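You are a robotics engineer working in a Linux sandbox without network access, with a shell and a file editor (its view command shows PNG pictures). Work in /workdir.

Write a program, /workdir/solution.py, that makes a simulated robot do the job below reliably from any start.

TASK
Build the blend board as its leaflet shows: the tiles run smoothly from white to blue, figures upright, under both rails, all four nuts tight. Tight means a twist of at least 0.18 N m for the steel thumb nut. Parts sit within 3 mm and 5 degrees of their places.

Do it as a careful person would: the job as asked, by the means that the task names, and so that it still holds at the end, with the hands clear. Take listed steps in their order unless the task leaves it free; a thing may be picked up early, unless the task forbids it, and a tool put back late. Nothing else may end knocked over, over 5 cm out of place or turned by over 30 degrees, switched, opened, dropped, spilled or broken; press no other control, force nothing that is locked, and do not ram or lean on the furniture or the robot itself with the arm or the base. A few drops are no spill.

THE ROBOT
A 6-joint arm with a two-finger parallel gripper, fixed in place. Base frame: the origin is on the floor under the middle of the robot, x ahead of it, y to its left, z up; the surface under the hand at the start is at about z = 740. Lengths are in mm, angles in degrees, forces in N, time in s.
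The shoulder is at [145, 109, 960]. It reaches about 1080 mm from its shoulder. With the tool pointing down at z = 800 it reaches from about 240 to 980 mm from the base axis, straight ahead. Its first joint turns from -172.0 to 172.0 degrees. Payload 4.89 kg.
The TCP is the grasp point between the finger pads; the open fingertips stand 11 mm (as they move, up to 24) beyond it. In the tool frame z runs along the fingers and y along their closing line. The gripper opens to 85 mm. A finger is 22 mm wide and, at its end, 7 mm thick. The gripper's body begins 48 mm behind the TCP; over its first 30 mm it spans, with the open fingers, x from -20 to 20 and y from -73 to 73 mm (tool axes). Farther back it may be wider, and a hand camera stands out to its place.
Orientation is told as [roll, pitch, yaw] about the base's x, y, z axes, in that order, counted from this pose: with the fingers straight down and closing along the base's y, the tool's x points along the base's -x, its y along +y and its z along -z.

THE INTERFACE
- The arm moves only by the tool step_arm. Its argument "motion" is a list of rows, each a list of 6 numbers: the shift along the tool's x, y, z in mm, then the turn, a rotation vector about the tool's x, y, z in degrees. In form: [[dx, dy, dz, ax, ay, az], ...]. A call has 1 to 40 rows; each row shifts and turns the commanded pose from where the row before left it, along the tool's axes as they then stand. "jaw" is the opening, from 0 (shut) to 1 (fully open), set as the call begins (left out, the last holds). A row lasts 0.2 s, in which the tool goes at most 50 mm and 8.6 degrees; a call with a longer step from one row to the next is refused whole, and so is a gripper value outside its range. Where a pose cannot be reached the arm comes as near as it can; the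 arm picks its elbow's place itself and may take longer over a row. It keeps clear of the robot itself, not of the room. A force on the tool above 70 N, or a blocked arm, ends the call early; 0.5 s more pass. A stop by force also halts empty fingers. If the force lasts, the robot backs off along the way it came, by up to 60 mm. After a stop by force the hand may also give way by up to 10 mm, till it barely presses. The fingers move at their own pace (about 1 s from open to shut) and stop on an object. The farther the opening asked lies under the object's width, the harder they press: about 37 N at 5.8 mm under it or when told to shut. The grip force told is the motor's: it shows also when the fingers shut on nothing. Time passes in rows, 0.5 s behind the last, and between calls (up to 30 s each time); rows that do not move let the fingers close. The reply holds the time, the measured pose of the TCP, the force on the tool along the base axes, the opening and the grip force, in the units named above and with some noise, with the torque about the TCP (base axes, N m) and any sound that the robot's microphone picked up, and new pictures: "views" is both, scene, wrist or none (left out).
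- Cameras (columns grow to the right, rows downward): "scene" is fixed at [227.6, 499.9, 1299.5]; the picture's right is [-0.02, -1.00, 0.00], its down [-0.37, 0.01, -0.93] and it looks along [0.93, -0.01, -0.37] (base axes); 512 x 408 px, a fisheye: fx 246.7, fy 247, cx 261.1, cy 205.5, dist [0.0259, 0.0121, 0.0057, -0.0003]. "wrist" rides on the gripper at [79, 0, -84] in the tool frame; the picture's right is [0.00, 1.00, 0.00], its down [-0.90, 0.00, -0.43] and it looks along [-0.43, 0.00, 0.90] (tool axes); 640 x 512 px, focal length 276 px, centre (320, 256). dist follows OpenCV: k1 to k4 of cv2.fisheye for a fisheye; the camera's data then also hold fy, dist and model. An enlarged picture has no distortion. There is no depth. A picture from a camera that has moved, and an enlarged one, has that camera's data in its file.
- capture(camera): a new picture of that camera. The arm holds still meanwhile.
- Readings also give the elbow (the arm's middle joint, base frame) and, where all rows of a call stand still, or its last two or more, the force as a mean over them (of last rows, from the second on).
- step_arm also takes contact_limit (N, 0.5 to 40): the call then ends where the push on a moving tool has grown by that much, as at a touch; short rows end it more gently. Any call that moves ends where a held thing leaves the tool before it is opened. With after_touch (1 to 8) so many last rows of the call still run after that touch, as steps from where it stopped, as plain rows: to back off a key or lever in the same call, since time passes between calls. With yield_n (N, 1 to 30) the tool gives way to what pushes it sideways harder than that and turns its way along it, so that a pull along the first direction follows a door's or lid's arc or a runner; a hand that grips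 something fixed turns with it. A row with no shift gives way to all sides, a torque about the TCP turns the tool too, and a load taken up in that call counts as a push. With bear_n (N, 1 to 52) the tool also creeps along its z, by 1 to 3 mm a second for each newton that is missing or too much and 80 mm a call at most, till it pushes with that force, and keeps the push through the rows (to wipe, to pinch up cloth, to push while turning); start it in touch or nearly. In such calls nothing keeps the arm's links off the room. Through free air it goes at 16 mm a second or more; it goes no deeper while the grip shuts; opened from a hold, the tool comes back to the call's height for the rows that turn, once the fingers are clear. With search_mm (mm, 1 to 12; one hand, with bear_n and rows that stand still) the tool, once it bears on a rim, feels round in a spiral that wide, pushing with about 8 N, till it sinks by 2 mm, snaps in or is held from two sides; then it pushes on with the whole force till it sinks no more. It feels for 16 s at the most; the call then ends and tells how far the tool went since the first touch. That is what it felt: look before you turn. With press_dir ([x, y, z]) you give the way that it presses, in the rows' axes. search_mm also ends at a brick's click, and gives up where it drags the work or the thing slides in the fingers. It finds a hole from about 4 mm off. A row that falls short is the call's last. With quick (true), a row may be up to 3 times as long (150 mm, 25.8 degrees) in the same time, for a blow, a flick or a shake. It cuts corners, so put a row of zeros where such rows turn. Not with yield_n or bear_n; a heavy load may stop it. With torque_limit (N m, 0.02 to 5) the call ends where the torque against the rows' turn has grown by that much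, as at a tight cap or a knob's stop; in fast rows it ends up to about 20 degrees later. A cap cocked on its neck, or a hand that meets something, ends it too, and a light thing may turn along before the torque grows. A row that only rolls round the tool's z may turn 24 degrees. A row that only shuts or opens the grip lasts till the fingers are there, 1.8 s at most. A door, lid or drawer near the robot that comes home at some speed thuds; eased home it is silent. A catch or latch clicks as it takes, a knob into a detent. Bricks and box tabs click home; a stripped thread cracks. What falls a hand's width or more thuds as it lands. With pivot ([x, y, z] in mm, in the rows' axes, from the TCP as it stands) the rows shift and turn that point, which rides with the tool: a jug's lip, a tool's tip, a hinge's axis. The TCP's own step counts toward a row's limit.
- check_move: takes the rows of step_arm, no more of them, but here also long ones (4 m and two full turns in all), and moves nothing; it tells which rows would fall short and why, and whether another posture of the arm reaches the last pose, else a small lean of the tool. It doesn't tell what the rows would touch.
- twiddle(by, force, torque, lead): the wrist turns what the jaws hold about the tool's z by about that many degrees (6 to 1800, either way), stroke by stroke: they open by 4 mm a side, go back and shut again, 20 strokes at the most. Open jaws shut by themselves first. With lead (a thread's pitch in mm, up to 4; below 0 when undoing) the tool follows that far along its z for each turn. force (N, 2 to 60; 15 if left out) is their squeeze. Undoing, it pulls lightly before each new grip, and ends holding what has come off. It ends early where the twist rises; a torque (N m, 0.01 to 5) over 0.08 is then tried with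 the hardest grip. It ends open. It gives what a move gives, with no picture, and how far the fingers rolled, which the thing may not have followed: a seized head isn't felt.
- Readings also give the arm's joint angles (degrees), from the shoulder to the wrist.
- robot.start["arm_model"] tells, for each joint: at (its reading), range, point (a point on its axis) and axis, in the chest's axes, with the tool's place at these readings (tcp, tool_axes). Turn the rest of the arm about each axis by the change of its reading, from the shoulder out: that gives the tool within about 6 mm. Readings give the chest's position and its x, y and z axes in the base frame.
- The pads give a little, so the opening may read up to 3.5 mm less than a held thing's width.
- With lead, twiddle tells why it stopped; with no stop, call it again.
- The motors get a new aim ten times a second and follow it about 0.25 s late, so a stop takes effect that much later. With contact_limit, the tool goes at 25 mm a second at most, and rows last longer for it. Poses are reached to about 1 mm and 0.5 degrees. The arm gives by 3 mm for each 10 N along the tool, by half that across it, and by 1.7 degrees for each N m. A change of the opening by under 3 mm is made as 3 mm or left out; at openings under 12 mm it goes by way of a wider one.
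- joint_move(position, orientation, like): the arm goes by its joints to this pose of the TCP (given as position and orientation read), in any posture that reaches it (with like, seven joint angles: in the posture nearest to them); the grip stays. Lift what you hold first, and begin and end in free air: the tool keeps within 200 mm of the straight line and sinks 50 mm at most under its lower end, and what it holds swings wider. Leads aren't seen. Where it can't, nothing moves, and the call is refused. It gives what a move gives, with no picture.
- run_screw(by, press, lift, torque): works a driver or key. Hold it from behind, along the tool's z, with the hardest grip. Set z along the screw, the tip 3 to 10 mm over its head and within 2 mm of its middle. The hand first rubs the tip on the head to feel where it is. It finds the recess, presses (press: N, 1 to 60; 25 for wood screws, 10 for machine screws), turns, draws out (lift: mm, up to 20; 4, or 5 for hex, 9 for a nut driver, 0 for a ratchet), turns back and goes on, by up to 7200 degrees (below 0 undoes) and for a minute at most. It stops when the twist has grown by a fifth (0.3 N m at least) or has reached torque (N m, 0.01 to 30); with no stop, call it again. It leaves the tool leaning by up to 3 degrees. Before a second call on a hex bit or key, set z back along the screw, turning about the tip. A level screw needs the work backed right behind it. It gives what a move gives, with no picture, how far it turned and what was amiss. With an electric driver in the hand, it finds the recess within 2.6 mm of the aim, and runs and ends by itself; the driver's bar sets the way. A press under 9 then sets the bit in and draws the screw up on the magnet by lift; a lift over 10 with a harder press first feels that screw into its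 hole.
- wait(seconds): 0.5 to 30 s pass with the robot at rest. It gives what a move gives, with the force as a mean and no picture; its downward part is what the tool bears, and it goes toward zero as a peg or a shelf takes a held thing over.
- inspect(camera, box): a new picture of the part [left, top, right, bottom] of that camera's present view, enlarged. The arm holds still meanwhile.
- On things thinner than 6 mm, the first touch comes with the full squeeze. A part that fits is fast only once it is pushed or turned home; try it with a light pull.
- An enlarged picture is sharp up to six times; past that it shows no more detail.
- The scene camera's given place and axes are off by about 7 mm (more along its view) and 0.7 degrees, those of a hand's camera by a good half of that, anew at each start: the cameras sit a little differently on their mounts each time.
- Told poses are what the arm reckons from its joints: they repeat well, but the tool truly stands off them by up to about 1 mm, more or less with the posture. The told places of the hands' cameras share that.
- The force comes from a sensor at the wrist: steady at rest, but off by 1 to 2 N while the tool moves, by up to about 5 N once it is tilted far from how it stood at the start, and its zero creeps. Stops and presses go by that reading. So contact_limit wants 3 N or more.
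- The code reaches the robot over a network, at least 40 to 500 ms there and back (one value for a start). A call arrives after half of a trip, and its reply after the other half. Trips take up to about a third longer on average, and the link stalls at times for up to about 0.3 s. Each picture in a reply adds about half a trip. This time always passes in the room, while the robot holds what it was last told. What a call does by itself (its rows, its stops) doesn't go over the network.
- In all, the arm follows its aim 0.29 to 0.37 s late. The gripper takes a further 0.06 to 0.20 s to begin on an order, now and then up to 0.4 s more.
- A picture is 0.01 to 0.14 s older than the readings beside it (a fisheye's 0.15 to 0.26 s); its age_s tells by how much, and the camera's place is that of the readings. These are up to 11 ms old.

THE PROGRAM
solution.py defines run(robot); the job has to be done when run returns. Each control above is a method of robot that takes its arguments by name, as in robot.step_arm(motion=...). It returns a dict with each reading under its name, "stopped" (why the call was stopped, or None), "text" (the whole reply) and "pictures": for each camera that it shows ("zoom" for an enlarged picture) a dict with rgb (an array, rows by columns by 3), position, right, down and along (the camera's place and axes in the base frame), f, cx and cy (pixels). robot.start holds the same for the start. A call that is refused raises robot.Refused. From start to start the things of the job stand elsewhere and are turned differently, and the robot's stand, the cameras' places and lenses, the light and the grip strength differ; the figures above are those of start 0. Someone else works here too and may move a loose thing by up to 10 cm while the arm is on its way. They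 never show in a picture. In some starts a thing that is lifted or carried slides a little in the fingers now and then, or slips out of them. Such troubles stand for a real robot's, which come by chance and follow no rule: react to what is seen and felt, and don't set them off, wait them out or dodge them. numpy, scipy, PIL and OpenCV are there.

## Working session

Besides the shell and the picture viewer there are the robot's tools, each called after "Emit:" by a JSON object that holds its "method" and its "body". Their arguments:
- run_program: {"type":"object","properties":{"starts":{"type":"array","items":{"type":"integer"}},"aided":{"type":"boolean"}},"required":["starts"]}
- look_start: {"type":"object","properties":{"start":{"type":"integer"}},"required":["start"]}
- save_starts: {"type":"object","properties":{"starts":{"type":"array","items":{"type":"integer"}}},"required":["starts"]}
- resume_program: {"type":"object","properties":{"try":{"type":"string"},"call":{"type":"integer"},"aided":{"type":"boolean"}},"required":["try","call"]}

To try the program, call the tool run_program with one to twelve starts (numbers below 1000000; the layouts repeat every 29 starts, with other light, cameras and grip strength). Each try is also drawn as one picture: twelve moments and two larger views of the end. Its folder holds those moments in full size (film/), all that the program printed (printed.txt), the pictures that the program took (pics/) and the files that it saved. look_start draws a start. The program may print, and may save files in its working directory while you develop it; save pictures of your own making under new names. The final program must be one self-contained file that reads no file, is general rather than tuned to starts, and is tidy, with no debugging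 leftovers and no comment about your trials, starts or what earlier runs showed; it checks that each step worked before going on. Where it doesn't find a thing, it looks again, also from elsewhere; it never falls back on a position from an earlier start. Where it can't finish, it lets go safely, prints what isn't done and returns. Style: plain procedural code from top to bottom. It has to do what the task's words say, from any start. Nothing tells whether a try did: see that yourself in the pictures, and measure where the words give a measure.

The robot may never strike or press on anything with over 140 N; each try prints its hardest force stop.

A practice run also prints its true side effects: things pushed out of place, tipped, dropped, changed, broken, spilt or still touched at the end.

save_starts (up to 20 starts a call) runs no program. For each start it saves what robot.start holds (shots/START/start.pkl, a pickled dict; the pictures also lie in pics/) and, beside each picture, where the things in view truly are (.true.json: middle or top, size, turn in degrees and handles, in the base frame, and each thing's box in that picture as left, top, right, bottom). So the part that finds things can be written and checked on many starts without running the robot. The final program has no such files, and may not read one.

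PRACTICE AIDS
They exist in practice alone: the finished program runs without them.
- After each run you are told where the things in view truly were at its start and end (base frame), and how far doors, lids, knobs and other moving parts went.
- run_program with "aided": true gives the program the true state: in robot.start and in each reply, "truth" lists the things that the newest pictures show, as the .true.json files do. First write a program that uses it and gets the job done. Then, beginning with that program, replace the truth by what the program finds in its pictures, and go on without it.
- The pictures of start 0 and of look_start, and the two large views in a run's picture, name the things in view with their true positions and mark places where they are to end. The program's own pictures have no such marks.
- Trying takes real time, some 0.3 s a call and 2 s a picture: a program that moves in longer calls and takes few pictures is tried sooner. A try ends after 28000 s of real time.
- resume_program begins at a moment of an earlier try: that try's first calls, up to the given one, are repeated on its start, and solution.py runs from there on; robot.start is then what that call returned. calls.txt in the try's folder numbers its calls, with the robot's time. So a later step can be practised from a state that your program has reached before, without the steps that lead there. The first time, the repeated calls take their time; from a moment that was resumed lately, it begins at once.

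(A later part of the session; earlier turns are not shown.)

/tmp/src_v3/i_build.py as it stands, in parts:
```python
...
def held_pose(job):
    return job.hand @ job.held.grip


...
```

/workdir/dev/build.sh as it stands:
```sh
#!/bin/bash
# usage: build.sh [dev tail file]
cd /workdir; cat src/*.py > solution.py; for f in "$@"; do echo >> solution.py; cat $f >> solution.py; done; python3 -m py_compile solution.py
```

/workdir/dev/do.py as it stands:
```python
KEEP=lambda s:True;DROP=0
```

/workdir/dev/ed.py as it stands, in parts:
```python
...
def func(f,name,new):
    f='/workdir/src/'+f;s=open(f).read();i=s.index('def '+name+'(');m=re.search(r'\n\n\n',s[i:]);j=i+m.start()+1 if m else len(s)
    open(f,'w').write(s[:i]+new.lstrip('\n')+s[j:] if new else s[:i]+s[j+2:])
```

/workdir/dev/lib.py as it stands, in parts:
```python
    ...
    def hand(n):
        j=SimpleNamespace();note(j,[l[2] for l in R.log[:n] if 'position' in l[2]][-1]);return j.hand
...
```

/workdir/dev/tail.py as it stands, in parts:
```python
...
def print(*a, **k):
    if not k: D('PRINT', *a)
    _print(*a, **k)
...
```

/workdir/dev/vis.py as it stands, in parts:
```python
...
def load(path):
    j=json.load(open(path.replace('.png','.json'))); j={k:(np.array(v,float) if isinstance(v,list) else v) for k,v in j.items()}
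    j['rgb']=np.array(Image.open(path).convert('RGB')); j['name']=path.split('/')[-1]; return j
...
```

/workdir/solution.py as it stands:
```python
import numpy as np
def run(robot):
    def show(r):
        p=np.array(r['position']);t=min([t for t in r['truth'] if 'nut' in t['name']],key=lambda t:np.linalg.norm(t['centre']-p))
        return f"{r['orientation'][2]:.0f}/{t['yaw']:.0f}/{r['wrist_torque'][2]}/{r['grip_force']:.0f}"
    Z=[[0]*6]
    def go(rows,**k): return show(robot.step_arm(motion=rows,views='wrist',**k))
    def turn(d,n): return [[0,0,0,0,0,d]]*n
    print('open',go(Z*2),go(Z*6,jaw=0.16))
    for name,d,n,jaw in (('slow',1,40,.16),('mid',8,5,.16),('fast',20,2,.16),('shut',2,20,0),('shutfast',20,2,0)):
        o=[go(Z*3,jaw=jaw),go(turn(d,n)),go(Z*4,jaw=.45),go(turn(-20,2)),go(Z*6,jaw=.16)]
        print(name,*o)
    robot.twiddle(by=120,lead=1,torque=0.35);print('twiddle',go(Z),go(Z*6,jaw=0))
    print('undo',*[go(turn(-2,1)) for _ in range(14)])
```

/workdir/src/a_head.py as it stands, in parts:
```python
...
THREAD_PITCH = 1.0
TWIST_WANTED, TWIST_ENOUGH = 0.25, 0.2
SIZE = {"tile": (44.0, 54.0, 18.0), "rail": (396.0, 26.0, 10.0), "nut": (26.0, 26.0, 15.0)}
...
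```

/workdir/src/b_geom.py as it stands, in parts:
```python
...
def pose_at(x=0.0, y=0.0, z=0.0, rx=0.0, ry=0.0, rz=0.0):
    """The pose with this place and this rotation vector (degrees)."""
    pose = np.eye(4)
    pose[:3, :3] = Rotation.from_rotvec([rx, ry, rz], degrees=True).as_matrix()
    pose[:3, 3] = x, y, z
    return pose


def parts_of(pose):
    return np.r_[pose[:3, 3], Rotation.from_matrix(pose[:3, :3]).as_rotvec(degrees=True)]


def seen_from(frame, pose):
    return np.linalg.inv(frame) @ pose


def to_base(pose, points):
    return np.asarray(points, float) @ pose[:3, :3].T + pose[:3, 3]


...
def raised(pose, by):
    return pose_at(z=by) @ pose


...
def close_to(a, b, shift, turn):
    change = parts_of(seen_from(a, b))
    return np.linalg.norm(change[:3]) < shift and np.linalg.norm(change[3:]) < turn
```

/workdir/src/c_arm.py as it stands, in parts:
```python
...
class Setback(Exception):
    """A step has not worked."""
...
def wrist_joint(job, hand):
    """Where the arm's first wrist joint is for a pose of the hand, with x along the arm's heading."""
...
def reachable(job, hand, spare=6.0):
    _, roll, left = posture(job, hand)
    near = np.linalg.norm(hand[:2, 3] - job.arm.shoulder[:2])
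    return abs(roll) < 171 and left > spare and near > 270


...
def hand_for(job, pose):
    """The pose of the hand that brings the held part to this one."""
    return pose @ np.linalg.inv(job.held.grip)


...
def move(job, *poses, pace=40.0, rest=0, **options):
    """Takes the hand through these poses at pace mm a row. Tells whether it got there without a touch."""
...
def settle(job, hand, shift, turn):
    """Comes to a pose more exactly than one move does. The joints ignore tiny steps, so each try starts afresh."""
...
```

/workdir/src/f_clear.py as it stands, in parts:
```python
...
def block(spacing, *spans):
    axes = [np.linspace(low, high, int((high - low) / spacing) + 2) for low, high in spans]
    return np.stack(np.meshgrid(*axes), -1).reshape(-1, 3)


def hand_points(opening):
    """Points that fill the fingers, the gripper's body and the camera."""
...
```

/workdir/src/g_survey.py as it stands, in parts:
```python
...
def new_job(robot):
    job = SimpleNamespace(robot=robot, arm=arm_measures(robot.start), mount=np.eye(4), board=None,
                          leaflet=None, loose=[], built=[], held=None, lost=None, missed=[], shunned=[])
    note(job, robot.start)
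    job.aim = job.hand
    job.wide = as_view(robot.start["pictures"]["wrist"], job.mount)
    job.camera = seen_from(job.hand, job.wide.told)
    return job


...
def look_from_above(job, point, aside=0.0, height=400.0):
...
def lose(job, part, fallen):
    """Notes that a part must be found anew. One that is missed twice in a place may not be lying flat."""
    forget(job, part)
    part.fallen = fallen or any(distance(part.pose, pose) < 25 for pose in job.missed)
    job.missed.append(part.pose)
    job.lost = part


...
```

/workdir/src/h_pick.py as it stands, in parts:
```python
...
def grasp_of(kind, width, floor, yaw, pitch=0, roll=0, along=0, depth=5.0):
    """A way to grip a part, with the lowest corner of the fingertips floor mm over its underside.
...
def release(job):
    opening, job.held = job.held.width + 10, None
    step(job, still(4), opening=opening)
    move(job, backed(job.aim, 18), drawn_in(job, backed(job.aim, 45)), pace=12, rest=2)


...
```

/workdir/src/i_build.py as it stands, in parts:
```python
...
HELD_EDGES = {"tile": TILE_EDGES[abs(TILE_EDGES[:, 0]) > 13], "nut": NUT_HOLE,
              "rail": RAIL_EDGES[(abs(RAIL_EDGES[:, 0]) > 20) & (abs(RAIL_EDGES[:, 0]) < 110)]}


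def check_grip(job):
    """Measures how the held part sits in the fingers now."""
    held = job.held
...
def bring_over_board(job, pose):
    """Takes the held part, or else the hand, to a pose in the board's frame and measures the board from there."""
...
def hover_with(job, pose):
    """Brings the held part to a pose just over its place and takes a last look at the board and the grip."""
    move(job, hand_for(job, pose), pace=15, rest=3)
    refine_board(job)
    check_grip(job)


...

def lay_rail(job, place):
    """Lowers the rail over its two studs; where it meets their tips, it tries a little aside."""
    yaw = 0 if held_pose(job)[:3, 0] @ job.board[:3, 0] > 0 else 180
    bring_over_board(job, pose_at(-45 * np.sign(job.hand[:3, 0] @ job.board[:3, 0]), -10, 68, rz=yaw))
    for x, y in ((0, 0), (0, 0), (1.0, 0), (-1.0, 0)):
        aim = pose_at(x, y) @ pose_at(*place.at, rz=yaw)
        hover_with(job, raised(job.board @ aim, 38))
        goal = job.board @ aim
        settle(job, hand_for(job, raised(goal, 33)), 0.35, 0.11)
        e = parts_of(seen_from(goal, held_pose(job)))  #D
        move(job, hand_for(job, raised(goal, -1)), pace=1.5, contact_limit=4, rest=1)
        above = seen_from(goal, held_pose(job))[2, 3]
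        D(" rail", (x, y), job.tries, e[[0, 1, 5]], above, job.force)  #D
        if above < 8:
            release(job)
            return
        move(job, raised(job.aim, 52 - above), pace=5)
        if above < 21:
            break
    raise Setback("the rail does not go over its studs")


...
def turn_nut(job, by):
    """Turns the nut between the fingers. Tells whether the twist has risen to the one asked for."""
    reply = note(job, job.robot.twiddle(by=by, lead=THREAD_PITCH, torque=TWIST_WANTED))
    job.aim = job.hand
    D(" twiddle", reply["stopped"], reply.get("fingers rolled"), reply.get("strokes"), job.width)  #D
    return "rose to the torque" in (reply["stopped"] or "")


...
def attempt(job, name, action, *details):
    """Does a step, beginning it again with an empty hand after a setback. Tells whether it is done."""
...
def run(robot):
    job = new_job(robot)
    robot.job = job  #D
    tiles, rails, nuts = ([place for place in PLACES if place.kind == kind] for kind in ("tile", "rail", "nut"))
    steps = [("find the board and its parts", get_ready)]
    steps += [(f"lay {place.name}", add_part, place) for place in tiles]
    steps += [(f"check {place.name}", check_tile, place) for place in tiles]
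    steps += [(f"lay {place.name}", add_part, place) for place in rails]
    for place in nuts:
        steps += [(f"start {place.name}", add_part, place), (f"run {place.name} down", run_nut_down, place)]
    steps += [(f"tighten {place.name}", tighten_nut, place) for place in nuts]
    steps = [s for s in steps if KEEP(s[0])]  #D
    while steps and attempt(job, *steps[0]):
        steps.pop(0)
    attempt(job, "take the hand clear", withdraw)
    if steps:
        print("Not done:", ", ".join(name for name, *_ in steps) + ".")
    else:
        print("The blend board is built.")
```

```bash
cd /workdir; cat > /tmp/e.py <<'EOF'
import sys; sys.path.insert(0,'dev'); from ed import *
sub('a_head.py','TWIST_WANTED, TWIST_ENOUGH = 0.25, 0.2','TWIST_SNUG, TWIST_ENOUGH, TWIST_WANTED = 0.15, 0.19, 0.25')
sub('i_build.py','lead=THREAD_PITCH, torque=TWIST_WANTED','lead=THREAD_PITCH, torque=TWIST_SNUG')
sub('i_build.py','Tells whether the twist has risen to the one asked for.','Tells whether it has become snug.')
func('i_build.py','lay_rail','''
def rail_is_down(job, goal):
    """Tells whether the camera sees a rail lying at this pose."""
    for aside in (0, 25, -25):
        view = look_from_above(job, goal[:3, 3], aside)
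        pose, agreeing = fit(view, goal, RAIL_EDGES, WOOD, (8.0, 3.0), ON_TABLE)
        D(" RAIL", parts_of(seen_from(goal, pose))[[0, 1, 5]], len(agreeing) / len(RAIL_EDGES))  #D
        if len(agreeing) > 0.25 * len(RAIL_EDGES) and close_to(goal, pose, 7, 1.1):
            return True
    return False


def lay_rail(job, place):
    """Lowers the rail over its two studs; where it meets their tips, it tries a little aside."""
    rail = job.held
    yaw = 0 if held_pose(job)[:3, 0] @ job.board[:3, 0] > 0 else 180
    bring_over_board(job, pose_at(-45 * np.sign(job.hand[:3, 0] @ job.board[:3, 0]), -10, 68, rz=yaw))
    for _ in range(4):
        shift, turn = RAIL_TRIMS[job.rail_misses % len(RAIL_TRIMS)]
        aim = pose_at(shift) @ pose_at(*place.at, rz=yaw + turn)
        hover_with(job, raised(job.board @ aim, 38))
        goal = job.board @ aim
        settle(job, hand_for(job, raised(goal, 33)), 0.35, 0.11)
        e = parts_of(seen_from(goal, held_pose(job)))  #D
        move(job, hand_for(job, raised(goal, -1)), pace=1.5, contact_limit=4, rest=1)
        above = seen_from(goal, held_pose(job))[2, 3]
        D(" rail", (shift, turn), job.tries, e[[0, 1, 5]], above, job.force)  #D
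        if above < 8:
            rail.pose, job.rail_misses = held_pose(job), 0
            release(job)
            if rail_is_down(job, goal):
                return
            lose(job, rail, fallen=True)
            break
        job.rail_misses += 1
        move(job, raised(job.aim, 52 - above), pace=5)
        if above < 21:
            break
    raise Setback("the rail does not go over its studs")
''')
sub('i_build.py','''(abs(RAIL_EDGES[:, 0]) < 110)]}
''','''(abs(RAIL_EDGES[:, 0]) < 110)]}

# Shifts along a rail (mm) and turns (degrees) to try, one after the other, when it meets a stud's tip.
RAIL_TRIMS = [(0, 0), (0, 0), (1.0, 0), (-1.0, 0), (0, 0), (0, 0.15), (0, -0.15)]
''')
sub('g_survey.py','missed=[], shunned=[])','missed=[], shunned=[],\n                          rail_misses=0)')
sub('i_build.py','''    steps += [(f"tighten {place.name}", tighten_nut, place) for place in nuts]
    steps = [s for s in steps if KEEP(s[0])]  #D
    while steps and attempt(job, *steps[0]):
        steps.pop(0)
    attempt(job, "take the hand clear", withdraw)
    if steps:
        print("Not done:", ", ".join(name for name, *_ in steps) + ".")
''','''    last_steps = [(f"tighten {place.name}", tighten_nut, place) for place in nuts]
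    steps, last_steps = ([s for s in some if KEEP(s[0])] for some in (steps, last_steps))  #D

    while steps and attempt(job, *steps[0]):
        steps.pop(0)
    if not steps:
        last_steps = [last for last in last_steps if not attempt(job, *last)]
    attempt(job, "take the hand clear", withdraw)
    if steps or last_steps:
        print("Not done:", ", ".join(name for name, *_ in steps + last_steps) + ".")
''')
EOF
python3 /tmp/e.py; ls runs | tail -8; grep -h " rail " runs/017*/log.txt runs/016*/log.txt | grep -v take | grep -v scan | grep -v PRINT| grep -v fallen | cut -c1-120 | head -50
```

```text
016_start28
017_start20
017_start24
017_start25
017_start5
017_start6
017_start9
018_start20
320/628  rail [0 0] 1.14 [0.23 -0.11 0.05] -0.05 [0.60 -0.40 2.50]
342/678  rail [0 0] 1.27 [0.26 -0.18 -0.08] 2.40 [1.40 -0.50 -0.30]
335/646  rail [0 0] 1.00 [0.08 -0.06 0.03] 0.31 [-0.60 -0.20 3.20]
391/774  rail [0 0] 1.41 [-0.10 -0.11 -0.03] 3.93 [-0.50 -0.10 2.30]
315/624  rail [0 0] 1.41 [-0.01 0.35 0.13] 1.26 [-0.30 0.30 0.60]
335/671  rail [0 0] 1.00 [-0.04 0.35 0.09] 0.71 [-0.10 0.50 0.30]
322/594  rail [0 0] 1.41 [-0.04 0.17 -0.08] 1.04 [-0.10 0.20 -0.10]
345/644  rail [0 0] 1.41 [0.22 0.21 -0.14] 0.88 [-0.40 -0.30 -0.10]
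365/767  rail [0 0] 1.55 [0.27 -0.35 -0.12] 0.98 [-0.30 0.60 0.20]
386/814  rail [0 0] 1.14 [-0.17 0.32 0.01] 14.5 [-1.10 0.00 -0.80]
415/881  rail [0 0] 1.68 [0.31 -0.15 -0.18] 13.5 [-0.10 0.10 0.40]
441/944  rail [0 0] 1.27 [0.10 0.11 -0.02] 1.01 [-0.20 0.50 0.40]
324/575  rail [0 0] 1.41 [0.41 -0.22 -0.12] 0.74 [-0.40 0.30 0.10]
346/619  rail [0 0] 1.27 [0.26 -0.22 0.03] 1.00 [0.10 -0.10 0.00]
395/967  rail [0 0] 1.27 [0.18 -0.14 -0.10] 1.94 [0.60 -0.20 0.50]
420/1027  rail [0 0] 1.68 [0.27 0.44 0.02] 0.78 [0.70 0.30 0.80]
449/990  rail [0 0] 1.41 [0.16 0.06 -0.12] 0.36 [-0.20 0.70 2.90]
527/1157  rail [0 0] 1.55 [-0.20 -0.15 0.07] 0.12 [-0.70 0.10 2.00]
333/767  rail [0 0] 1.55 [-0.23 -0.14 -0.07] 0.80 [-0.60 0.40 0.10]
355/820  rail [0 0] 1.27 [-0.13 0.01 0.06] 0.69 [-1.20 -0.10 0.50]
363/753  rail [0 0] 1.27 [-0.29 -0.37 -0.13] 0.46 [0.20 0.20 0.40]
457/960  rail [0 0] 1.55 [0.00 -0.30 -0.06] 0.16 [0.00 0.20 2.30]
362/771  rail [0 0] 1.41 [-0.50 0.24 -0.01] 0.62 [0.20 0.30 1.10]
384/818  rail [0 0] 1.27 [0.12 0.11 -0.02] 0.66 [0.50 -0.20 0.90]
```

```bash
cd /workdir; echo 'KEEP=lambda s:not s.startswith(("run","tighten"));DROP=1500' > dev/do.py; dev/build.sh dev/tail.py dev/do.py
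```

```text
(no output)
```

Emit:
{"method": "run_program", "body": {"starts": [12,1,3,7,10,14,17,22], "aided": true}}

```text
start 12: the program ran to its end; ended at 1800 s after 768 calls; force stops 0; side effects: none; picture: runs/019_start12/film.png
truly, at the start (base frame, mm): blend board middle [860.0, -72.0, 772.0], turned -94.0 degrees; canvas tile middle [671.0, -122.0, 749.0], turned 171.0 degrees; canvas tile middle [830.0, 224.0, 749.0], turned 105.0 degrees; canvas tile middle [912.0, -374.0, 749.0], turned -48.0 degrees; canvas tile middle [937.0, 187.0, 749.0], turned 67.0 degrees; canvas tile middle [673.0, -278.0, 749.0], turned -172.0 degrees; canvas tile middle [686.0, 268.0, 749.0], turned 111.0 degrees; canvas tile middle [905.0, 270.0, 749.0], turned -11.0 degrees; clamp rail middle [981.0, -70.0, 745.0], turned -89.0 degrees; clamp rail middle [748.0, -69.0, 745.0], turned -89.0 degrees; steel thumb nut middle [671.0, 88.0, 747.0], turned 7.0 degrees; steel thumb nut middle [632.0, -20.0, 747.0], turned 147.0 degrees; steel thumb nut middle [759.0, -359.0, 747.0], turned -13.0 degrees
truly, at the end (base frame, mm): blend board middle [859.0, -72.0, 772.0], turned -93.0 degrees; canvas tile middle [875.0, 69.0, 771.0], turned -93.0 degrees; canvas tile middle [872.0, 22.0, 771.0], turned -93.0 degrees; canvas tile middle [869.0, -25.0, 771.0], turned -93.0 degrees; canvas tile middle [866.0, -73.0, 771.0], turned -93.0 degrees; canvas tile middle [863.0, -120.0, 771.0], turned -93.0 degrees; canvas tile middle [860.0, -166.0, 771.0], turned -93.0 degrees; canvas tile middle [857.0, -213.0, 771.0], turned -93.0 degrees; clamp rail middle [903.0, -75.0, 785.0], turned -93.0 degrees; clamp rail middle [831.0, -70.0, 785.0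], turned -93.0 degrees; steel thumb nut middle [913.0, 107.0, 803.0], turned 12.0 degrees; steel thumb nut middle [841.0, 112.0, 803.0], turned 160.0 degrees; steel thumb nut middle [819.0, -252.0, 803.0], turned 15.0 degrees; steel thumb nut middle [891.0, -256.0, 803.0], turned 12.0 degrees; blend board leaflet middle [1176.0, -30.0, 873.0], turned -91.0 degrees
lay the 35% tile: the tile is not in the fingers
lay the 65% tile: the tile is not where it was
lay the 65% tile: the tile is not in the fingers
lay the 80% tile: the tile is not in the fingers
lay the 80% tile: there is no free spot on the table
lay the 80% tile: there is no free spot on the table
lay the 95% tile: the tile is not in the fingers
lay the front rail: the rail is not in the fingers
lay the front rail: there is no room to grip the rail
start nut 2: the nut is not in the fingers
start nut 2: the nut is not in the fingers
start nut 2: there is no room to grip the nut
The blend board is built.

start 1: the program ran to its end; ended at 3470 s after 1471 calls; force stops 0; side effects: blend nut0 on the floor; picture: runs/019_start1/film.png
truly, at the start (base frame, mm): blend board middle [832.0, -62.0, 772.0], turned -91.0 degrees; canvas tile middle [818.0, -402.0, 749.0], turned -29.0 degrees; canvas tile middle [872.0, 218.0, 749.0], turned -54.0 degrees; canvas tile middle [717.0, -393.0, 749.0], turned 148.0 degrees; canvas tile middle [761.0, 195.0, 749.0], turned 160.0 degrees; canvas tile middle [974.0, -280.0, 749.0], turned -163.0 degrees; canvas tile middle [597.0, 181.0, 749.0], turned 157.0 degrees; canvas tile middle [952.0, 267.0, 749.0], turned -24.0 degrees; clamp rail middle [967.0, -33.0, 745.0], turned -79.0 degrees; clamp rail middle [692.0, -66.0, 745.0], turned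 -89.0 degrees; steel thumb nut middle [705.0, 284.0, 747.0], turned -39.0 degrees; steel thumb nut middle [577.0, 251.0, 747.0], turned -158.0 degrees; steel thumb nut middle [832.0, -328.0, 747.0], turned 166.0 degrees; steel thumb nut middle [604.0, -72.0, 747.0], turned 14.0 degrees
truly, at the end (base frame, mm): blend board middle [831.0, -62.0, 772.0], turned -91.0 degrees; canvas tile middle [841.0, 79.0, 771.0], turned -91.0 degrees; canvas tile middle [840.0, 32.0, 771.0], turned -91.0 degrees; canvas tile middle [839.0, -14.0, 771.0], turned -91.0 degrees; canvas tile middle [838.0, -61.0, 771.0], turned -91.0 degrees; canvas tile middle [837.0, -108.0, 771.0], turned -91.0 degrees; canvas tile middle [836.0, -155.0, 771.0], turned -91.0 degrees; canvas tile middle [835.0, -203.0, 771.0], turned -91.0 degrees; clamp rail middle [875.0, -62.0, 785.0], turned -91.0 degrees; clamp rail middle [803.0, -62.0, 785.0], turned -91.0 degrees; steel thumb nut middle [878.0, 119.0, 803.0], turned -174.0 degrees; steel thumb nut middle [871.0, -244.0, 803.0], turned -164.0 degrees; steel thumb nut middle [806.0, 121.0, 803.0], turned 34.0 degrees; blend board leaflet middle [1129.0, -60.0, 873.0], turned -90.0 degrees
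lay the 5% tile: the tile is not in the fingers
lay the 5% tile: the tile is not in the fingers
lay the 5% tile: there is no free spot on the table
lay the 5% tile: there is no free spot on the table
lay the 5% tile: there is no free spot on the table
lay the 5% tile: there is no free spot on the table
lay the 5% tile: there is no free spot on the table
lay the 5% tile: there is no free spot on the table
lay the 5% tile: there is no free spot on the table
lay the 5% tile: the tile is not in the fingers
lay the 35% tile: the tile is not in the fingers
lay the back rail: the rail is not in the fingers
lay the back rail: the rail is not in the fingers
lay the back rail: the rail does not go over its studs
lay the back rail: the rail is not in the fingers
start nut 1: the nut is not in the fingers
start nut 4: no nut for it is to be seen
start nut 4: no nut for it is to be seen
start nut 4: no nut for it is to be seen
start nut 4: no nut for it is to be seen
start nut 4: no nut for it is to be seen
start nut 4: no nut for it is to be seen
start nut 4: no nut for it is to be seen
start nut 4: no nut for it is to be seen
start nut 4: no nut for it is to be seen
start nut 4: no nut for it is to be seen
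start nut 4: no nut for it is to be seen
start nut 4: no nut for it is to be seen
start nut 4: no nut for it is to be seen
start nut 4: no nut for it is to be seen
start nut 4: no nut for it is to be seen
Not done: start nut 4.

start 3: the program ran to its end; ended at 1037 s after 470 calls; force stops 0; side effects: none; picture: runs/019_start3/film.png
truly, at the start (base frame, mm): blend board middle [771.0, -53.0, 772.0], turned -91.0 degrees; canvas tile middle [741.0, -355.0, 749.0], turned -59.0 degrees; canvas tile middle [737.0, 276.0, 749.0], turned 82.0 degrees; canvas tile middle [573.0, -384.0, 749.0], turned -172.0 degrees; canvas tile middle [840.0, 270.0, 749.0], turned 69.0 degrees; canvas tile middle [550.0, -230.0, 749.0], turned 6.0 degrees; canvas tile middle [549.0, 63.0, 749.0], turned -83.0 degrees; canvas tile middle [812.0, 350.0, 749.0], turned 58.0 degrees; clamp rail middle [899.0, -28.0, 745.0], turned 96.0 degrees; clamp rail middle [650.0, 50.0, 745.0], turned 88.0 degrees; steel thumb nut middle [523.0, 187.0, 747.0], turned -4.0 degrees; steel thumb nut middle [507.0, -36.0, 747.0], turned -98.0 degrees; steel thumb nut middle [569.0, -81.0, 747.0], turned -108.0 degrees; steel thumb nut middle [830.0, -312.0, 747.0], turned -70.0 degrees; blue pot lid middle [655.0, -436.0, 746.0], turned -90.0 degrees; teal paint pot middle [655.0, -508.0, 762.0], turned -90.0 degrees
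truly, at the end (base frame, mm): blend board middle [770.0, -53.0, 772.0], turned -91.0 degrees; canvas tile middle [780.0, 87.0, 771.0], turned -91.0 degrees; canvas tile middle [779.0, 41.0, 771.0], turned -91.0 degrees; canvas tile middle [778.0, -6.0, 771.0], turned -91.0 degrees; canvas tile middle [776.0, -54.0, 771.0], turned -91.0 degrees; canvas tile middle [776.0, -101.0, 771.0], turned -91.0 degrees; canvas tile middle [774.0, -148.0, 771.0], turned -91.0 degrees; canvas tile middle [773.0, -194.0, 771.0], turned -91.0 degrees; clamp rail middle [813.0, -53.0, 785.0], turned 88.0 degrees; clamp rail middle [741.0, -52.0, 785.0], turned 89.0 degrees; steel thumb nut middle [817.0, 128.0, 803.0], turned -13.0 degrees; steel thumb nut middle [737.0, -234.0, 803.0], turned -78.0 degrees; steel thumb nut middle [745.0, 130.0, 803.0], turned -77.0 degrees; steel thumb nut middle [809.0, -236.0, 803.0], turned -15.0 degrees; blend board leaflet middle [1069.0, -11.0, 873.0], turned -92.0 degrees
lay the 5% tile: the tile is not in the fingers
lay the 5% tile: the tile is not in the fingers
lay the 20% tile: the tile is not in the fingers
The blend board is built.

start 7: the program ran to its end; ended at 1240 s after 574 calls; force stops 0; side effects: none; picture: runs/019_start7/film.png
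truly, at the start (base frame, mm): blend board middle [818.0, -115.0, 772.0], turned -95.0 degrees; canvas tile middle [577.0, -169.0, 749.0], turned 138.0 degrees; canvas tile middle [759.0, 203.0, 749.0], turned 35.0 degrees; canvas tile middle [625.0, -357.0, 749.0], turned 88.0 degrees; canvas tile middle [862.0, 213.0, 749.0], turned -93.0 degrees; canvas tile middle [812.0, -412.0, 749.0], turned 121.0 degrees; canvas tile middle [960.0, 210.0, 749.0], turned -51.0 degrees; canvas tile middle [569.0, 82.0, 749.0], turned 60.0 degrees; clamp rail middle [940.0, -111.0, 745.0], turned -93.0 degrees; clamp rail middle [697.0, -205.0, 745.0], turned -91.0 degrees; steel thumb nut middle [630.0, 13.0, 747.0], turned -80.0 degrees; steel thumb nut middle [894.0, 143.0, 747.0], turned 63.0 degrees; steel thumb nut middle [547.0, -273.0, 747.0], turned -43.0 degrees; steel thumb nut middle [907.0, -358.0, 747.0], turned 163.0 degrees
truly, at the end (base frame, mm): blend board middle [818.0, -115.0, 772.0], turned -95.0 degrees; canvas tile middle [837.0, 25.0, 771.0], turned -95.0 degrees; canvas tile middle [833.0, -22.0, 771.0], turned -95.0 degrees; canvas tile middle [829.0, -68.0, 771.0], turned -95.0 degrees; canvas tile middle [825.0, -115.0, 771.0], turned -95.0 degrees; canvas tile middle [821.0, -162.0, 771.0], turned -95.0 degrees; canvas tile middle [817.0, -209.0, 771.0], turned -95.0 degrees; canvas tile middle [813.0, -256.0, 771.0], turned -95.0 degrees; clamp rail middle [861.0, -118.0, 785.0], turned -95.0 degrees; clamp rail middle [790.0, -112.0, 785.0], turned -95.0 degrees; steel thumb nut middle [805.0, 69.0, 803.0], turned -78.0 degrees; steel thumb nut middle [876.0, 63.0, 803.0], turned 10.0 degrees; steel thumb nut middle [774.0, -294.0,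 803.0], turned 7.0 degrees; steel thumb nut middle [846.0, -300.0, 803.0], turned -177.0 degrees; blend board leaflet middle [1094.0, -94.0, 873.0], turned -93.0 degrees
lay the 5% tile: the tile is not in the fingers
lay the 5% tile: the tile is not in the fingers
lay the 5% tile: the tile is not in the fingers
lay the 50% tile: the tile is not in the fingers
lay the front rail: the rail is not in the fingers
The blend board is built.

start 10: the program ran to its end; ended at 2110 s after 910 calls; force stops 0; side effects: none; picture: runs/019_start10/film.png
truly, at the start (base frame, mm): blend board middle [863.0, -60.0, 772.0], turned -90.0 degrees; canvas tile middle [776.0, -312.0, 749.0], turned 24.0 degrees; canvas tile middle [606.0, 190.0, 749.0], turned 116.0 degrees; canvas tile middle [923.0, -312.0, 749.0], turned 119.0 degrees; canvas tile middle [711.0, 119.0, 749.0], turned -147.0 degrees; canvas tile middle [831.0, -417.0, 749.0], turned 177.0 degrees; canvas tile middle [780.0, 249.0, 749.0], turned -60.0 degrees; canvas tile middle [919.0, 208.0, 749.0], turned -76.0 degrees; clamp rail middle [980.0, -60.0, 745.0], turned -90.0 degrees; clamp rail middle [708.0, -143.0, 745.0], turned -92.0 degrees; steel thumb nut middle [1002.0, 199.0, 747.0], turned -76.0 degrees; steel thumb nut middle [848.0, 209.0, 747.0], turned -149.0 degrees; steel thumb nut middle [634.0, 64.0, 747.0], turned 30.0 degrees; steel thumb nut middle [638.0, -281.0, 747.0], turned 91.0 degrees
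truly, at the end (base frame, mm): blend board middle [863.0, -60.0, 772.0], turned -90.0 degrees; canvas tile middle [870.0, 81.0, 771.0], turned -90.0 degrees; canvas tile middle [870.0, 34.0, 771.0], turned -90.0 degrees; canvas tile middle [870.0, -13.0, 771.0], turned -90.0 degrees; canvas tile middle [870.0, -60.0, 771.0], turned -90.0 degrees; canvas tile middle [870.0, -108.0, 771.0], turned -90.0 degrees; canvas tile middle [870.0, -155.0, 771.0], turned -90.0 degrees; canvas tile middle [870.0, -202.0, 771.0], turned -90.0 degrees; clamp rail middle [907.0, -61.0, 785.0], turned -90.0 degrees; clamp rail middle [880.0, -15.0, 785.0], turned -90.0 degrees; steel thumb nut middle [1002.0, 199.0, 747.0], turned -76.0 degrees; steel thumb nut middle [848.0, 209.0, 747.0], turned -149.0 degrees; steel thumb nut middle [634.0, 64.0, 747.0], turned 30.0 degrees; steel thumb nut middle [638.0, -281.0, 747.0], turned 91.0 degrees; blend board leaflet middle [1167.0, -88.0, 873.0], turned -90.0 degrees
lay the 35% tile: the tile is not where it was
lay the 50% tile: the tile is not in the fingers
lay the 50% tile: there is no free spot on the table
lay the 50% tile: there is no free spot on the table
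lay the 50% tile: the tile is not in the fingers
lay the front rail: the rail is not where it was
lay the front rail: the rail is not in the fingers
lay the front rail: the fingers did not get round the rail
lay the front rail: the rail is not in the fingers
lay the front rail: there is no room to grip the rail
lay the front rail: no rail for it is to be seen
lay the front rail: no rail for it is to be seen
lay the front rail: no rail for it is to be seen
lay the front rail: no rail for it is to be seen
lay the front rail: no rail for it is to be seen
lay the front rail: no rail for it is to be seen
lay the front rail: no rail for it is to be seen
lay the front rail: no rail for it is to be seen
lay the front rail: no rail for it is to be seen
lay the front rail: no rail for it is to be seen
Not done: lay the front rail, start nut 1, start nut 2, start nut 3, start nut 4.

start 14: the program ran to its end; ended at 1286 s after 541 calls; force stops 0; side effects: none; picture: runs/019_start14/film.png
truly, at the start (base frame, mm): blend board middle [717.0, -305.0, 772.0], turned -136.0 degrees; canvas tile middle [531.0, -593.0, 749.0], turned 24.0 degrees; canvas tile middle [1025.0, -96.0, 749.0], turned -162.0 degrees; canvas tile middle [720.0, -528.0, 749.0], turned 133.0 degrees; canvas tile middle [564.0, -52.0, 749.0], turned 67.0 degrees; canvas tile middle [641.0, -585.0, 749.0], turned -29.0 degrees; canvas tile middle [577.0, -163.0, 749.0], turned 112.0 degrees; canvas tile middle [843.0, -59.0, 749.0], turned 53.0 degrees; clamp rail middle [792.0, -382.0, 745.0], turned -135.0 degrees; clamp rail middle [655.0, -210.0, 745.0], turned -132.0 degrees; steel thumb nut middle [718.0, 38.0, 747.0], turned 62.0 degrees; steel thumb nut middle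 [700.0, 103.0, 747.0], turned 137.0 degrees; steel thumb nut middle [545.0, -513.0, 747.0], turned -59.0 degrees; steel thumb nut middle [419.0, -419.0, 747.0], turned -49.0 degrees
truly, at the end (base frame, mm): blend board middle [717.0, -304.0, 772.0], turned -136.0 degrees; canvas tile middle [824.0, -212.0, 771.0], turned -136.0 degrees; canvas tile middle [790.0, -245.0, 771.0], turned -136.0 degrees; canvas tile middle [756.0, -276.0, 771.0], turned -137.0 degrees; canvas tile middle [721.0, -309.0, 771.0], turned -136.0 degrees; canvas tile middle [688.0, -342.0, 771.0], turned -137.0 degrees; canvas tile middle [654.0, -374.0, 771.0], turned -136.0 degrees; canvas tile middle [620.0, -406.0, 771.0], turned -136.0 degrees; clamp rail middle [747.0, -335.0, 785.0], turned -136.0 degrees; clamp rail middle [697.0, -283.0, 785.0], turned -136.0 degrees; steel thumb nut middle [878.0, -210.0, 803.0], turned 83.0 degrees; steel thumb nut middle [829.0, -158.0, 803.0], turned 93.0 degrees; steel thumb nut middle [615.0, -461.0, 803.0], turned -55.0 degrees; steel thumb nut middle [565.0, -409.0, 803.0], turned -31.0 degrees; blend board leaflet middle [933.0, -522.0, 873.0], turned -135.0 degrees
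lay the 20% tile: the tile is not in the fingers
lay the 50% tile: the tile is not in the fingers
lay the 95% tile: the tile is not in the fingers
lay the front rail: the rail is not in the fingers
The blend board is built.

start 17: the program ran to its end; ended at 1134 s after 460 calls; force stops 0; side effects: none; picture: runs/019_start17/film.png
truly, at the start (base frame, mm): blend board middle [658.0, -137.0, 772.0], turned -93.0 degrees; canvas tile middle [523.0, -431.0, 749.0], turned 93.0 degrees; canvas tile middle [455.0, -18.0, 749.0], turned -65.0 degrees; canvas tile middle [791.0, -502.0, 749.0], turned 139.0 degrees; canvas tile middle [679.0, 178.0, 749.0], turned 154.0 degrees; canvas tile middle [666.0, -456.0, 749.0], turned -50.0 degrees; canvas tile middle [900.0, 72.0, 749.0], turned -23.0 degrees; canvas tile middle [340.0, 106.0, 749.0], turned 167.0 degrees; clamp rail middle [778.0, -142.0, 745.0], turned -91.0 degrees; clamp rail middle [550.0, -160.0, 745.0], turned -90.0 degrees; steel thumb nut middle [461.0, 91.0, 747.0], turned -32.0 degrees; steel thumb nut middle [666.0, 97.0, 747.0], turned 3.0 degrees; steel thumb nut middle [490.0, -207.0, 747.0], turned 131.0 degrees; steel thumb nut middle [598.0, -442.0, 747.0], turned -89.0 degrees
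truly, at the end (base frame, mm): blend board middle [658.0, -137.0, 772.0], turned -93.0 degrees; canvas tile middle [671.0, 4.0, 771.0], turned -93.0 degrees; canvas tile middle [669.0, -44.0, 771.0], turned -93.0 degrees; canvas tile middle [666.0, -90.0, 771.0], turned -93.0 degrees; canvas tile middle [665.0, -137.0, 771.0], turned -93.0 degrees; canvas tile middle [662.0, -184.0, 771.0], turned -93.0 degrees; canvas tile middle [660.0, -231.0, 771.0], turned -93.0 degrees; canvas tile middle [658.0, -278.0, 771.0], turned -93.0 degrees; clamp rail middle [700.0, -139.0, 785.0], turned -93.0 degrees; clamp rail middle [629.0, -136.0, 785.0], turned -93.0 degrees; steel thumb nut middle [637.0, 46.0, 803.0], turned -4.0 degrees; steel thumb nut middle [709.0, 43.0, 803.0], turned 94.0 degrees; steel thumb nut middle [620.0, -317.0, 803.0], turned 173.0 degrees; steel thumb nut middle [692.0, -321.0, 803.0], turned -47.0 degrees; blend board leaflet middle [946.0, -228.0, 873.0], turned -98.0 degrees
lay the 50% tile: the tile is not in the fingers
start nut 3: the nut is not in the fingers
The blend board is built.

start 22: the program ran to its end; ended at 1036 s after 452 calls; force stops 0; side effects: none; picture: runs/019_start22/film.png
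truly, at the start (base frame, mm): blend board middle [850.0, -163.0, 772.0], turned -89.0 degrees; canvas tile middle [807.0, -419.0, 749.0], turned 92.0 degrees; canvas tile middle [621.0, 118.0, 749.0], turned -67.0 degrees; canvas tile middle [696.0, -435.0, 749.0], turned 0.0 degrees; canvas tile middle [638.0, -86.0, 749.0], turned 108.0 degrees; canvas tile middle [526.0, -311.0, 749.0], turned -151.0 degrees; canvas tile middle [712.0, 204.0, 749.0], turned 79.0 degrees; canvas tile middle [923.0, 158.0, 749.0], turned -54.0 degrees; clamp rail middle [987.0, -127.0, 745.0], turned 85.0 degrees; clamp rail middle [700.0, -160.0, 745.0], turned -90.0 degrees; steel thumb nut middle [744.0, 134.0, 747.0], turned 73.0 degrees; steel thumb nut middle [804.0, 131.0, 747.0], turned 166.0 degrees; steel thumb nut middle [744.0, -169.0, 747.0], turned 99.0 degrees; steel thumb nut middle [939.0, -409.0, 747.0], turned 42.0 degrees
truly, at the end (base frame, mm): blend board middle [849.0, -163.0, 772.0], turned -89.0 degrees; canvas tile middle [853.0, -21.0, 771.0], turned -89.0 degrees; canvas tile middle [854.0, -69.0, 771.0], turned -89.0 degrees; canvas tile middle [855.0, -116.0, 771.0], turned -89.0 degrees; canvas tile middle [856.0, -163.0, 771.0], turned -89.0 degrees; canvas tile middle [857.0, -209.0, 771.0], turned -89.0 degrees; canvas tile middle [857.0, -256.0, 771.0], turned -89.0 degrees; canvas tile middle [859.0, -304.0, 771.0], turned -89.0 degrees; clamp rail middle [892.0, -161.0, 785.0], turned 91.0 degrees; clamp rail middle [820.0, -162.0, 785.0], turned -89.0 degrees; steel thumb nut middle [817.0, 19.0, 803.0], turned 78.0 degrees; steel thumb nut middle [889.0, 20.0, 803.0], turned 169.0 degrees; steel thumb nut middle [823.0, -345.0,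 803.0], turned 106.0 degrees; steel thumb nut middle [895.0, -344.0, 803.0], turned 81.0 degrees; blend board leaflet middle [1129.0, -160.0, 873.0], turned -90.0 degrees
lay the 35% tile: the tile is not in the fingers
The blend board is built.
```

```bash
cd /workdir; for r in runs/0*; do a=$(grep -c "not in the fingers\|has shifted\|has tipped" $r/printed.txt 2>/dev/null); b=$(grep -c INJECT $r/log.txt 2>/dev/null); if [ "${a:-0}" != "${b:-0}" ]; then echo $r $a $b; fi; done; grep -h " RAIL" runs/019*/log.txt | cut -d' ' -f3- | tr '\n' ';'; echo; grep -n "no free spot" -B12 runs/019_start1/log.txt | cut -c1-140 | sed -n 1,50p
```

```text
runs/011_start5 1 0
runs/012_start6 4 0
runs/013_start12 4 3
runs/013_start17 7 6
runs/014_start20 7 0
runs/014_start21 8 0
runs/014_start23 8 0
runs/014_start25 8 0
runs/014_start26 8 0
runs/017_start24 1 0
runs/017_start6 1 0
runs/019_start12 7 6
runs/019_start3 3 2
runs/019_start7 5 4
RAIL [-0.15 0.61 -0.04] 0.53;RAIL [0.47 -0.95 -0.20] 0.49;RAIL [-0.45 0.17 -0.05] 0.53;RAIL [0.86 0.16 -0.06] 0.54;RAIL [0.89 -0.27 -0.26] 0.53;RAIL [-0.68 0.06 0.12] 0.53;RAIL [-0.37 -0.11 0.16] 0.49;RAIL [-0.00 -1.42 0.11] 0.53;RAIL [-0.48 -0.57 -0.07] 0.44;RAIL [-0.37 1.14 0.26] 0.50;RAIL [-0.11 0.75 0.01] 0.49;RAIL [0.17 -0.17 -0.04] 0.53;RAIL [-0.01 -0.07 0.15] 0.48;RAIL [0.22 -0.42 0.15] 0.53;RAIL [0.02 -0.36 0.16] 0.45;
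28-84/184 PRINT lay the 5% tile: the tile is not in the fingers
29-87/190  changed [[0.11 230 10.2] [0.03 249 28.0] [0.02 446 401] [0.02 468 481]]
30-99/217  fallen 6 0.61 0.26
31-99/217  figure 0.29 80 0.02
32-101/237 take tile 5 [240 27.7 -23.0] tilt 180 lean 142 38.0 w 54 det 2 gap 1.77 [-115 48.2]
33-104/250  shut 54
34-108/262  put down [249 -225] 52 0.90 [-0.70 0.50 -2.40]
35-113/273  changed [[0.12 230 -222] [0.03 249 -225] [0.07 237 26.9] [0.02 496 470]]
36-125/300  fallen 6 0.39 89
37-127/319 take tile 5 [249 -225 -1.53] tilt 91 lean 56 34.7 w 54 det 1 gap 5.99 [-142 214]
38-130/332  shut 54
39-134/342  put down [249 -225] 34.7 0.00 [-0.20 -0.50 3.60]
40:136/347 PRINT lay the 5% tile: there is no free spot on the table
41-139/354  changed [[0.03 249 -225] [0.01 429 138] [0.02 -152 201]]
42-151/380  fallen 6 0.40 91
43-153/400 take tile 5 [247 -224 -1.48] tilt 91 lean 56 34.8 w 54 det 1 gap 5.86 [-142 215]
44-156/413  shut 54
45-160/424  put down [247 -224] 35.0 0.30 [0.10 0.30 3.70]
46:162/429 PRINT lay the 5% tile: there is no free spot on the table
47-165/435  changed [[0.03 247 -224]]
48-177/462  fallen 6 0.45 89
49-179/481 take tile 5 [246 -223 -1.45] tilt 91 lean 56 35.0 w 54 det 1 gap 5.70 [-142 215]
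50-182/494  shut 54
51-186/504  put down [246 -223] 35.1 -0.10 [-0.50 1.00 6.50]
52:188/509 PRINT lay the 5% tile: there is no free spot on the table
53-191/516  changed [[0.03 246 -223] [0.01 253 -214] [0.03 337 -113] [0.02 425 -49.1]]
54-203/542  fallen 6 0.46 91
55-205/560 take tile 5 [246 -224 -1.63] tilt 91 lean 56 35.0 w 54 det 1 gap 5.76 [-142 214]
56-208/573  shut 54
57-212/584  put down [246 -224] 35.1 0.60 [-0.10 0.20 3.80]
58:214/589 PRINT lay the 5% tile: there is no free spot on the table
59-217/595  changed [[0.03 246 -224] [0.01 373 125]]
60-229/622  fallen 6 0.41 89
61-231/640 take tile 5 [246 -224 -1.46] tilt 91 lean 56 34.9 w 54 det 1 gap 5.76 [-142 215]
62-234/653  shut 54
63-238/663  put down [246 -224] 34.7 0.10 [-0.40 0.00 6.80]
64:240/668 PRINT lay the 5% tile: there is no free spot on the table
65-243/674  changed [[0.03 246 -224] [0.02 369 121] [0.01 536 234] [0.02 -149 197]]
66-255/701  fallen 6 0.38 91
67-257/719 take tile 5 [246 -223 -1.37] tilt 91 lean 56 34.7 w 54 det 1 gap 5.72 [-142 214]
68-260/732  shut 54
69-264/742  put down [246 -223] 34.7 0.30 [0.00 0.10 5.20]
70:266/747 PRINT lay the 5% tile: there is no free spot on the table
71-269/754  changed [[0.03 246 -223]]
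72-281/780  fallen 6 0.44 91
73-283/799 take tile 5 [246 -222 -1.60] tilt 91 lean 56 35.4 w 54 det 1 gap 5.62 [-143 212]
74-286/812  shut 54
75-290/822  put down [246 -222] 35.4 0.00 [-0.20 -0.70 5.20]
76:292/827 PRINT lay the 5% tile: there is no free spot on the table
```

```bash
cd /workdir; cat dev/lib.py | head -40; cat > /tmp/t.py <<'EOF'
import sys,pickle; sys.path.insert(0,'.'); import numpy as np
import solution as S
from types import SimpleNamespace
d=pickle.load(open('runs/019_start1/data.pkl','rb')); job=SimpleNamespace(**d['job'])
for pitch in (40,46,52,56,-32,-38):
  for w in (54,):
    g=S.grasp_of('tile',w,3.0,0,pitch)
    hand=S.pose_at(z=18)@g.hand
    p=S.hand_points(w+10); q=S.to_base(hand,p)
    out=[]
    for yaw in range(0,360,45):
        h=job.board@S.pose_at(0,-200,job.table-job.board[2,3],rz=yaw)@hand
        wr=S.to_base(S.wrist_joint(job,h),S.block(25,(-35,35),(-50,job.arm.offset+50),(-55,-40)))
        out.append((round(wr[:,2].min()-job.table),int(S.reachable(job,h,30))))
    print(pitch,q[:,2].min().round(1),q[p[:,2]>60,2].min().round(1),out)
EOF
python3 /tmp/t.py; sed -n 77,100p runs/019_start1/log.txt | cut -c1-140;  grep -n "no free spot" -B5 -A8 runs/019_start12/log.txt | grep -v changed| cut -c1-140 | sed -n 1,40p
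```

```text
import glob,json,sys,time
from PIL import Image, ImageDraw
for _f in sorted(glob.glob('/workdir/src/*.py')): exec(compile(open(_f).read(),_f,'exec'))
np.set_printoptions(precision=2,suppress=True,linewidth=190)
def loadpic(path):
    j=json.load(open(path.replace('.png','.json'))); j={k:(np.array(v,float) if isinstance(v,list) else v) for k,v in j.items()}
    j['rgb']=np.array(Image.open(path).convert('RGB')); return j
def V(path,mount=np.eye(4)):
    v=as_view(loadpic(path),mount); v.name=path.split('/')[-1]; return v
def draw(view,pts,col=(255,0,0),im=None,s=1):
    if im is None: im=cv2.resize(view.rgb.astype(np.uint8),None,fx=s,fy=s,interpolation=cv2.INTER_CUBIC)
    for u,v in (pixels_of(view,pts).reshape(-1,2)+.5)*s-.5:
        if 0<=u<im.shape[1]-1 and 0<=v<im.shape[0]-1: cv2.circle(im,(int(round(u)),int(round(v))),1,col,-1)
    return im
def sheet(ims,cols,path='/tmp/a.png',s=1):
    ims=[np.nan_to_num(i).clip(0,255).astype(np.uint8) for i in ims]
    ims=[np.dstack([i]*3) if i.ndim==2 else i for i in ims]
    if s!=1: ims=[cv2.resize(i,None,fx=s,fy=s,interpolation=cv2.INTER_AREA if s<1 else cv2.INTER_CUBIC) for i in ims]
    h=max(i.shape[0] for i in ims);w=max(i.shape[1] for i in ims)
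    W=np.zeros((h*((len(ims)+cols-1)//cols),w*cols,3),np.uint8)
    for k,i in enumerate(ims): W[h*(k//cols):h*(k//cols)+i.shape[0],w*(k%cols):w*(k%cols)+i.shape[1]]=i
    Image.fromarray(W).save(path)
def truth(s):
    T={}
    for c in ['scene','wrist']:
        for t in json.load(open(f'/workdir/shots/{s%29}/pics/000_{c}.true.json'))['things']: T[(t['name'],tuple(t['centre']))]=t
    return list(T.values())
import pickle
def load_run(r):
    if not r.startswith('runs'): r=glob.glob(f'/workdir/runs/{r}')[0]
    d=pickle.load(open(r+'/data.pkl','rb'));R=SimpleNamespace(dir=r,log=d['log'],start=d['start'],job=SimpleNamespace(**d['job']))
    fs=sorted(glob.glob(r+'/pics/*.png'),key=lambda f:int(f.split('/')[-1].split('_')[0]))[2:]
    R.pic=dict(zip([i+1 for i,l in enumerate(R.log) if l[0] in('capture','inspect')],fs))
    R.view=lambda n:V(R.pic[max(k for k in R.pic if k<=n)],R.job.mount)
    R.lines=open(r+'/log.txt').read().split('\n')
    def hand(n):
        j=SimpleNamespace();note(j,[l[2] for l in R.log[:n] if 'position' in l[2]][-1]);return j.hand
    R.hand=hand
    return R
40 4.8 38.8 [(197, 1), (217, 1), (219, 1), (203, 1), (153, 1), (100, 1), (95, 1), (142, 1)]
46 4.7 28.5 [(188, 1), (207, 1), (209, 1), (194, 1), (138, 1), (74, 1), (70, 1), (125, 1)]
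52 4.5 17.9 [(177, 1), (195, 1), (196, 1), (183, 1), (122, 1), (47, 1), (43, 1), (107, 1)]
56 4.3 10.8 [(169, 1), (185, 1), (186, 1), (174, 1), (111, 1), (29, 1), (24, 1), (94, 1)]
-32 5.0 31.3 [(171, 1), (130, 1), (126, 1), (162, 1), (206, 1), (226, 1), (227, 1), (211, 1)]
-38 4.9 17.8 [(157, 1), (107, 1), (103, 1), (147, 1), (199, 1), (220, 1), (221, 1), (205, 1)]
295/834  changed [[0.03 246 -222] [0.02 337 -112]]
307/860  fallen 6 0.43 89
309/879 take tile 5 [246 -221 -1.59] tilt 91 lean 56 35.3 w 54 det 1 gap 5.51 [-143 210]
312/892  shut 54
316/904  put down [240 -240] 56 1.27 [-0.70 0.00 -1.70]
321/916 take tile 5 [240 -240 -4.50] tilt 0.00 lean 0.00 0.00 w 54 det 0 gap 53 [52 317]
325/923  sight [0.91 0.91] dz 0.10 miss 0.09
328/932  shut 54
330/934 INJECT tile
331/941 PRINT lay the 5% tile: the tile is not in the fingers
334/947  changed [[0.12 74 -61] [0.03 76 -45.8] [0.04 219 -239]]
346/973  fallen 6 0.52 5.66
348/993 take tile 5 [77 -61 18.1] tilt 5.66 lean 0.00 5.66 w 54 det 0 gap 7.08 [-80 221]
351/1005  shut 54
354/1011  board [0.21 -0.09 -0.57 -0.02] 231 99
357/1016  refine [-0.31 0.05 0.14 -0.06] 368
358/1016  grip [0.94 0.25 0.38 -0.24 0.56 -0.24] 0.94 1
362/1024  grip [0.07 0.05 0.17 -0.06 0.12 0.06] 0.99 1
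362/1024  dip 1.00 [0.51 0.42 0.25 0.06 -0.16 0.06] [0.10 -0.40 1.60]
363/1030  laid [0.68 0.20 0.82 0.20 -0.09 0.05] [0.10 -0.70 0.60]
366/1035  refine [-0.12 -0.03 0.05 -0.00] 383
367/1035  SEAT [0.78 0.28 0.55 0.04 -0.57 0.02]
370/1041 take tile 20 [-280 27.2 -4.13] tilt 0.00 lean 0.00 0.00 w 54 det 0 gap 17.5 [60 86]
374/1048  sight [0.93 0.92] dz -0.69 miss 0.14
99-288/605  fallen 6 0.37 90
100-290/624 take tile 80 [-105 -99 -0.18] tilt 90 lean 56 33.7 w 54 det 1 gap 2.56 [14.8 322]
101-293/636  shut 54
102-297/646  put down [-105 -99] 33.6 -0.10 [0.00 -0.70 4.10]
103:299/651 PRINT lay the 80% tile: there is no free spot on the table
105-314/682  fallen 6 0.38 89
106-316/701 take tile 80 [-105 -98 -0.12] tilt 89 lean 56 33.3 w 54 det 1 gap 2.67 [15.1 320]
107-319/712  shut 54
108-323/722  put down [-105 -98] 33.3 0.40 [-0.60 -0.20 1.90]
109:325/727 PRINT lay the 80% tile: there is no free spot on the table
111-340/758  fallen 6 0.35 90
112-342/778 take tile 80 [-105 -97 -0.56] tilt 90 lean 38.0 52 w 54 det 1 gap 2.94 [-167 336]
113-345/792  shut 54
114-349/804  put down [-210 -285] 37.8 -0.99 [-0.70 1.70 1.60]
115-354/817 take tile 80 [-210 -285 -4.12] tilt 0.00 lean 0.00 0.00 w 54 det 0 gap 76 [39.7 373]
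116-358/823  sight [0.96 0.96] dz -0.97 miss 0.29
117-361/832  shut 54
```

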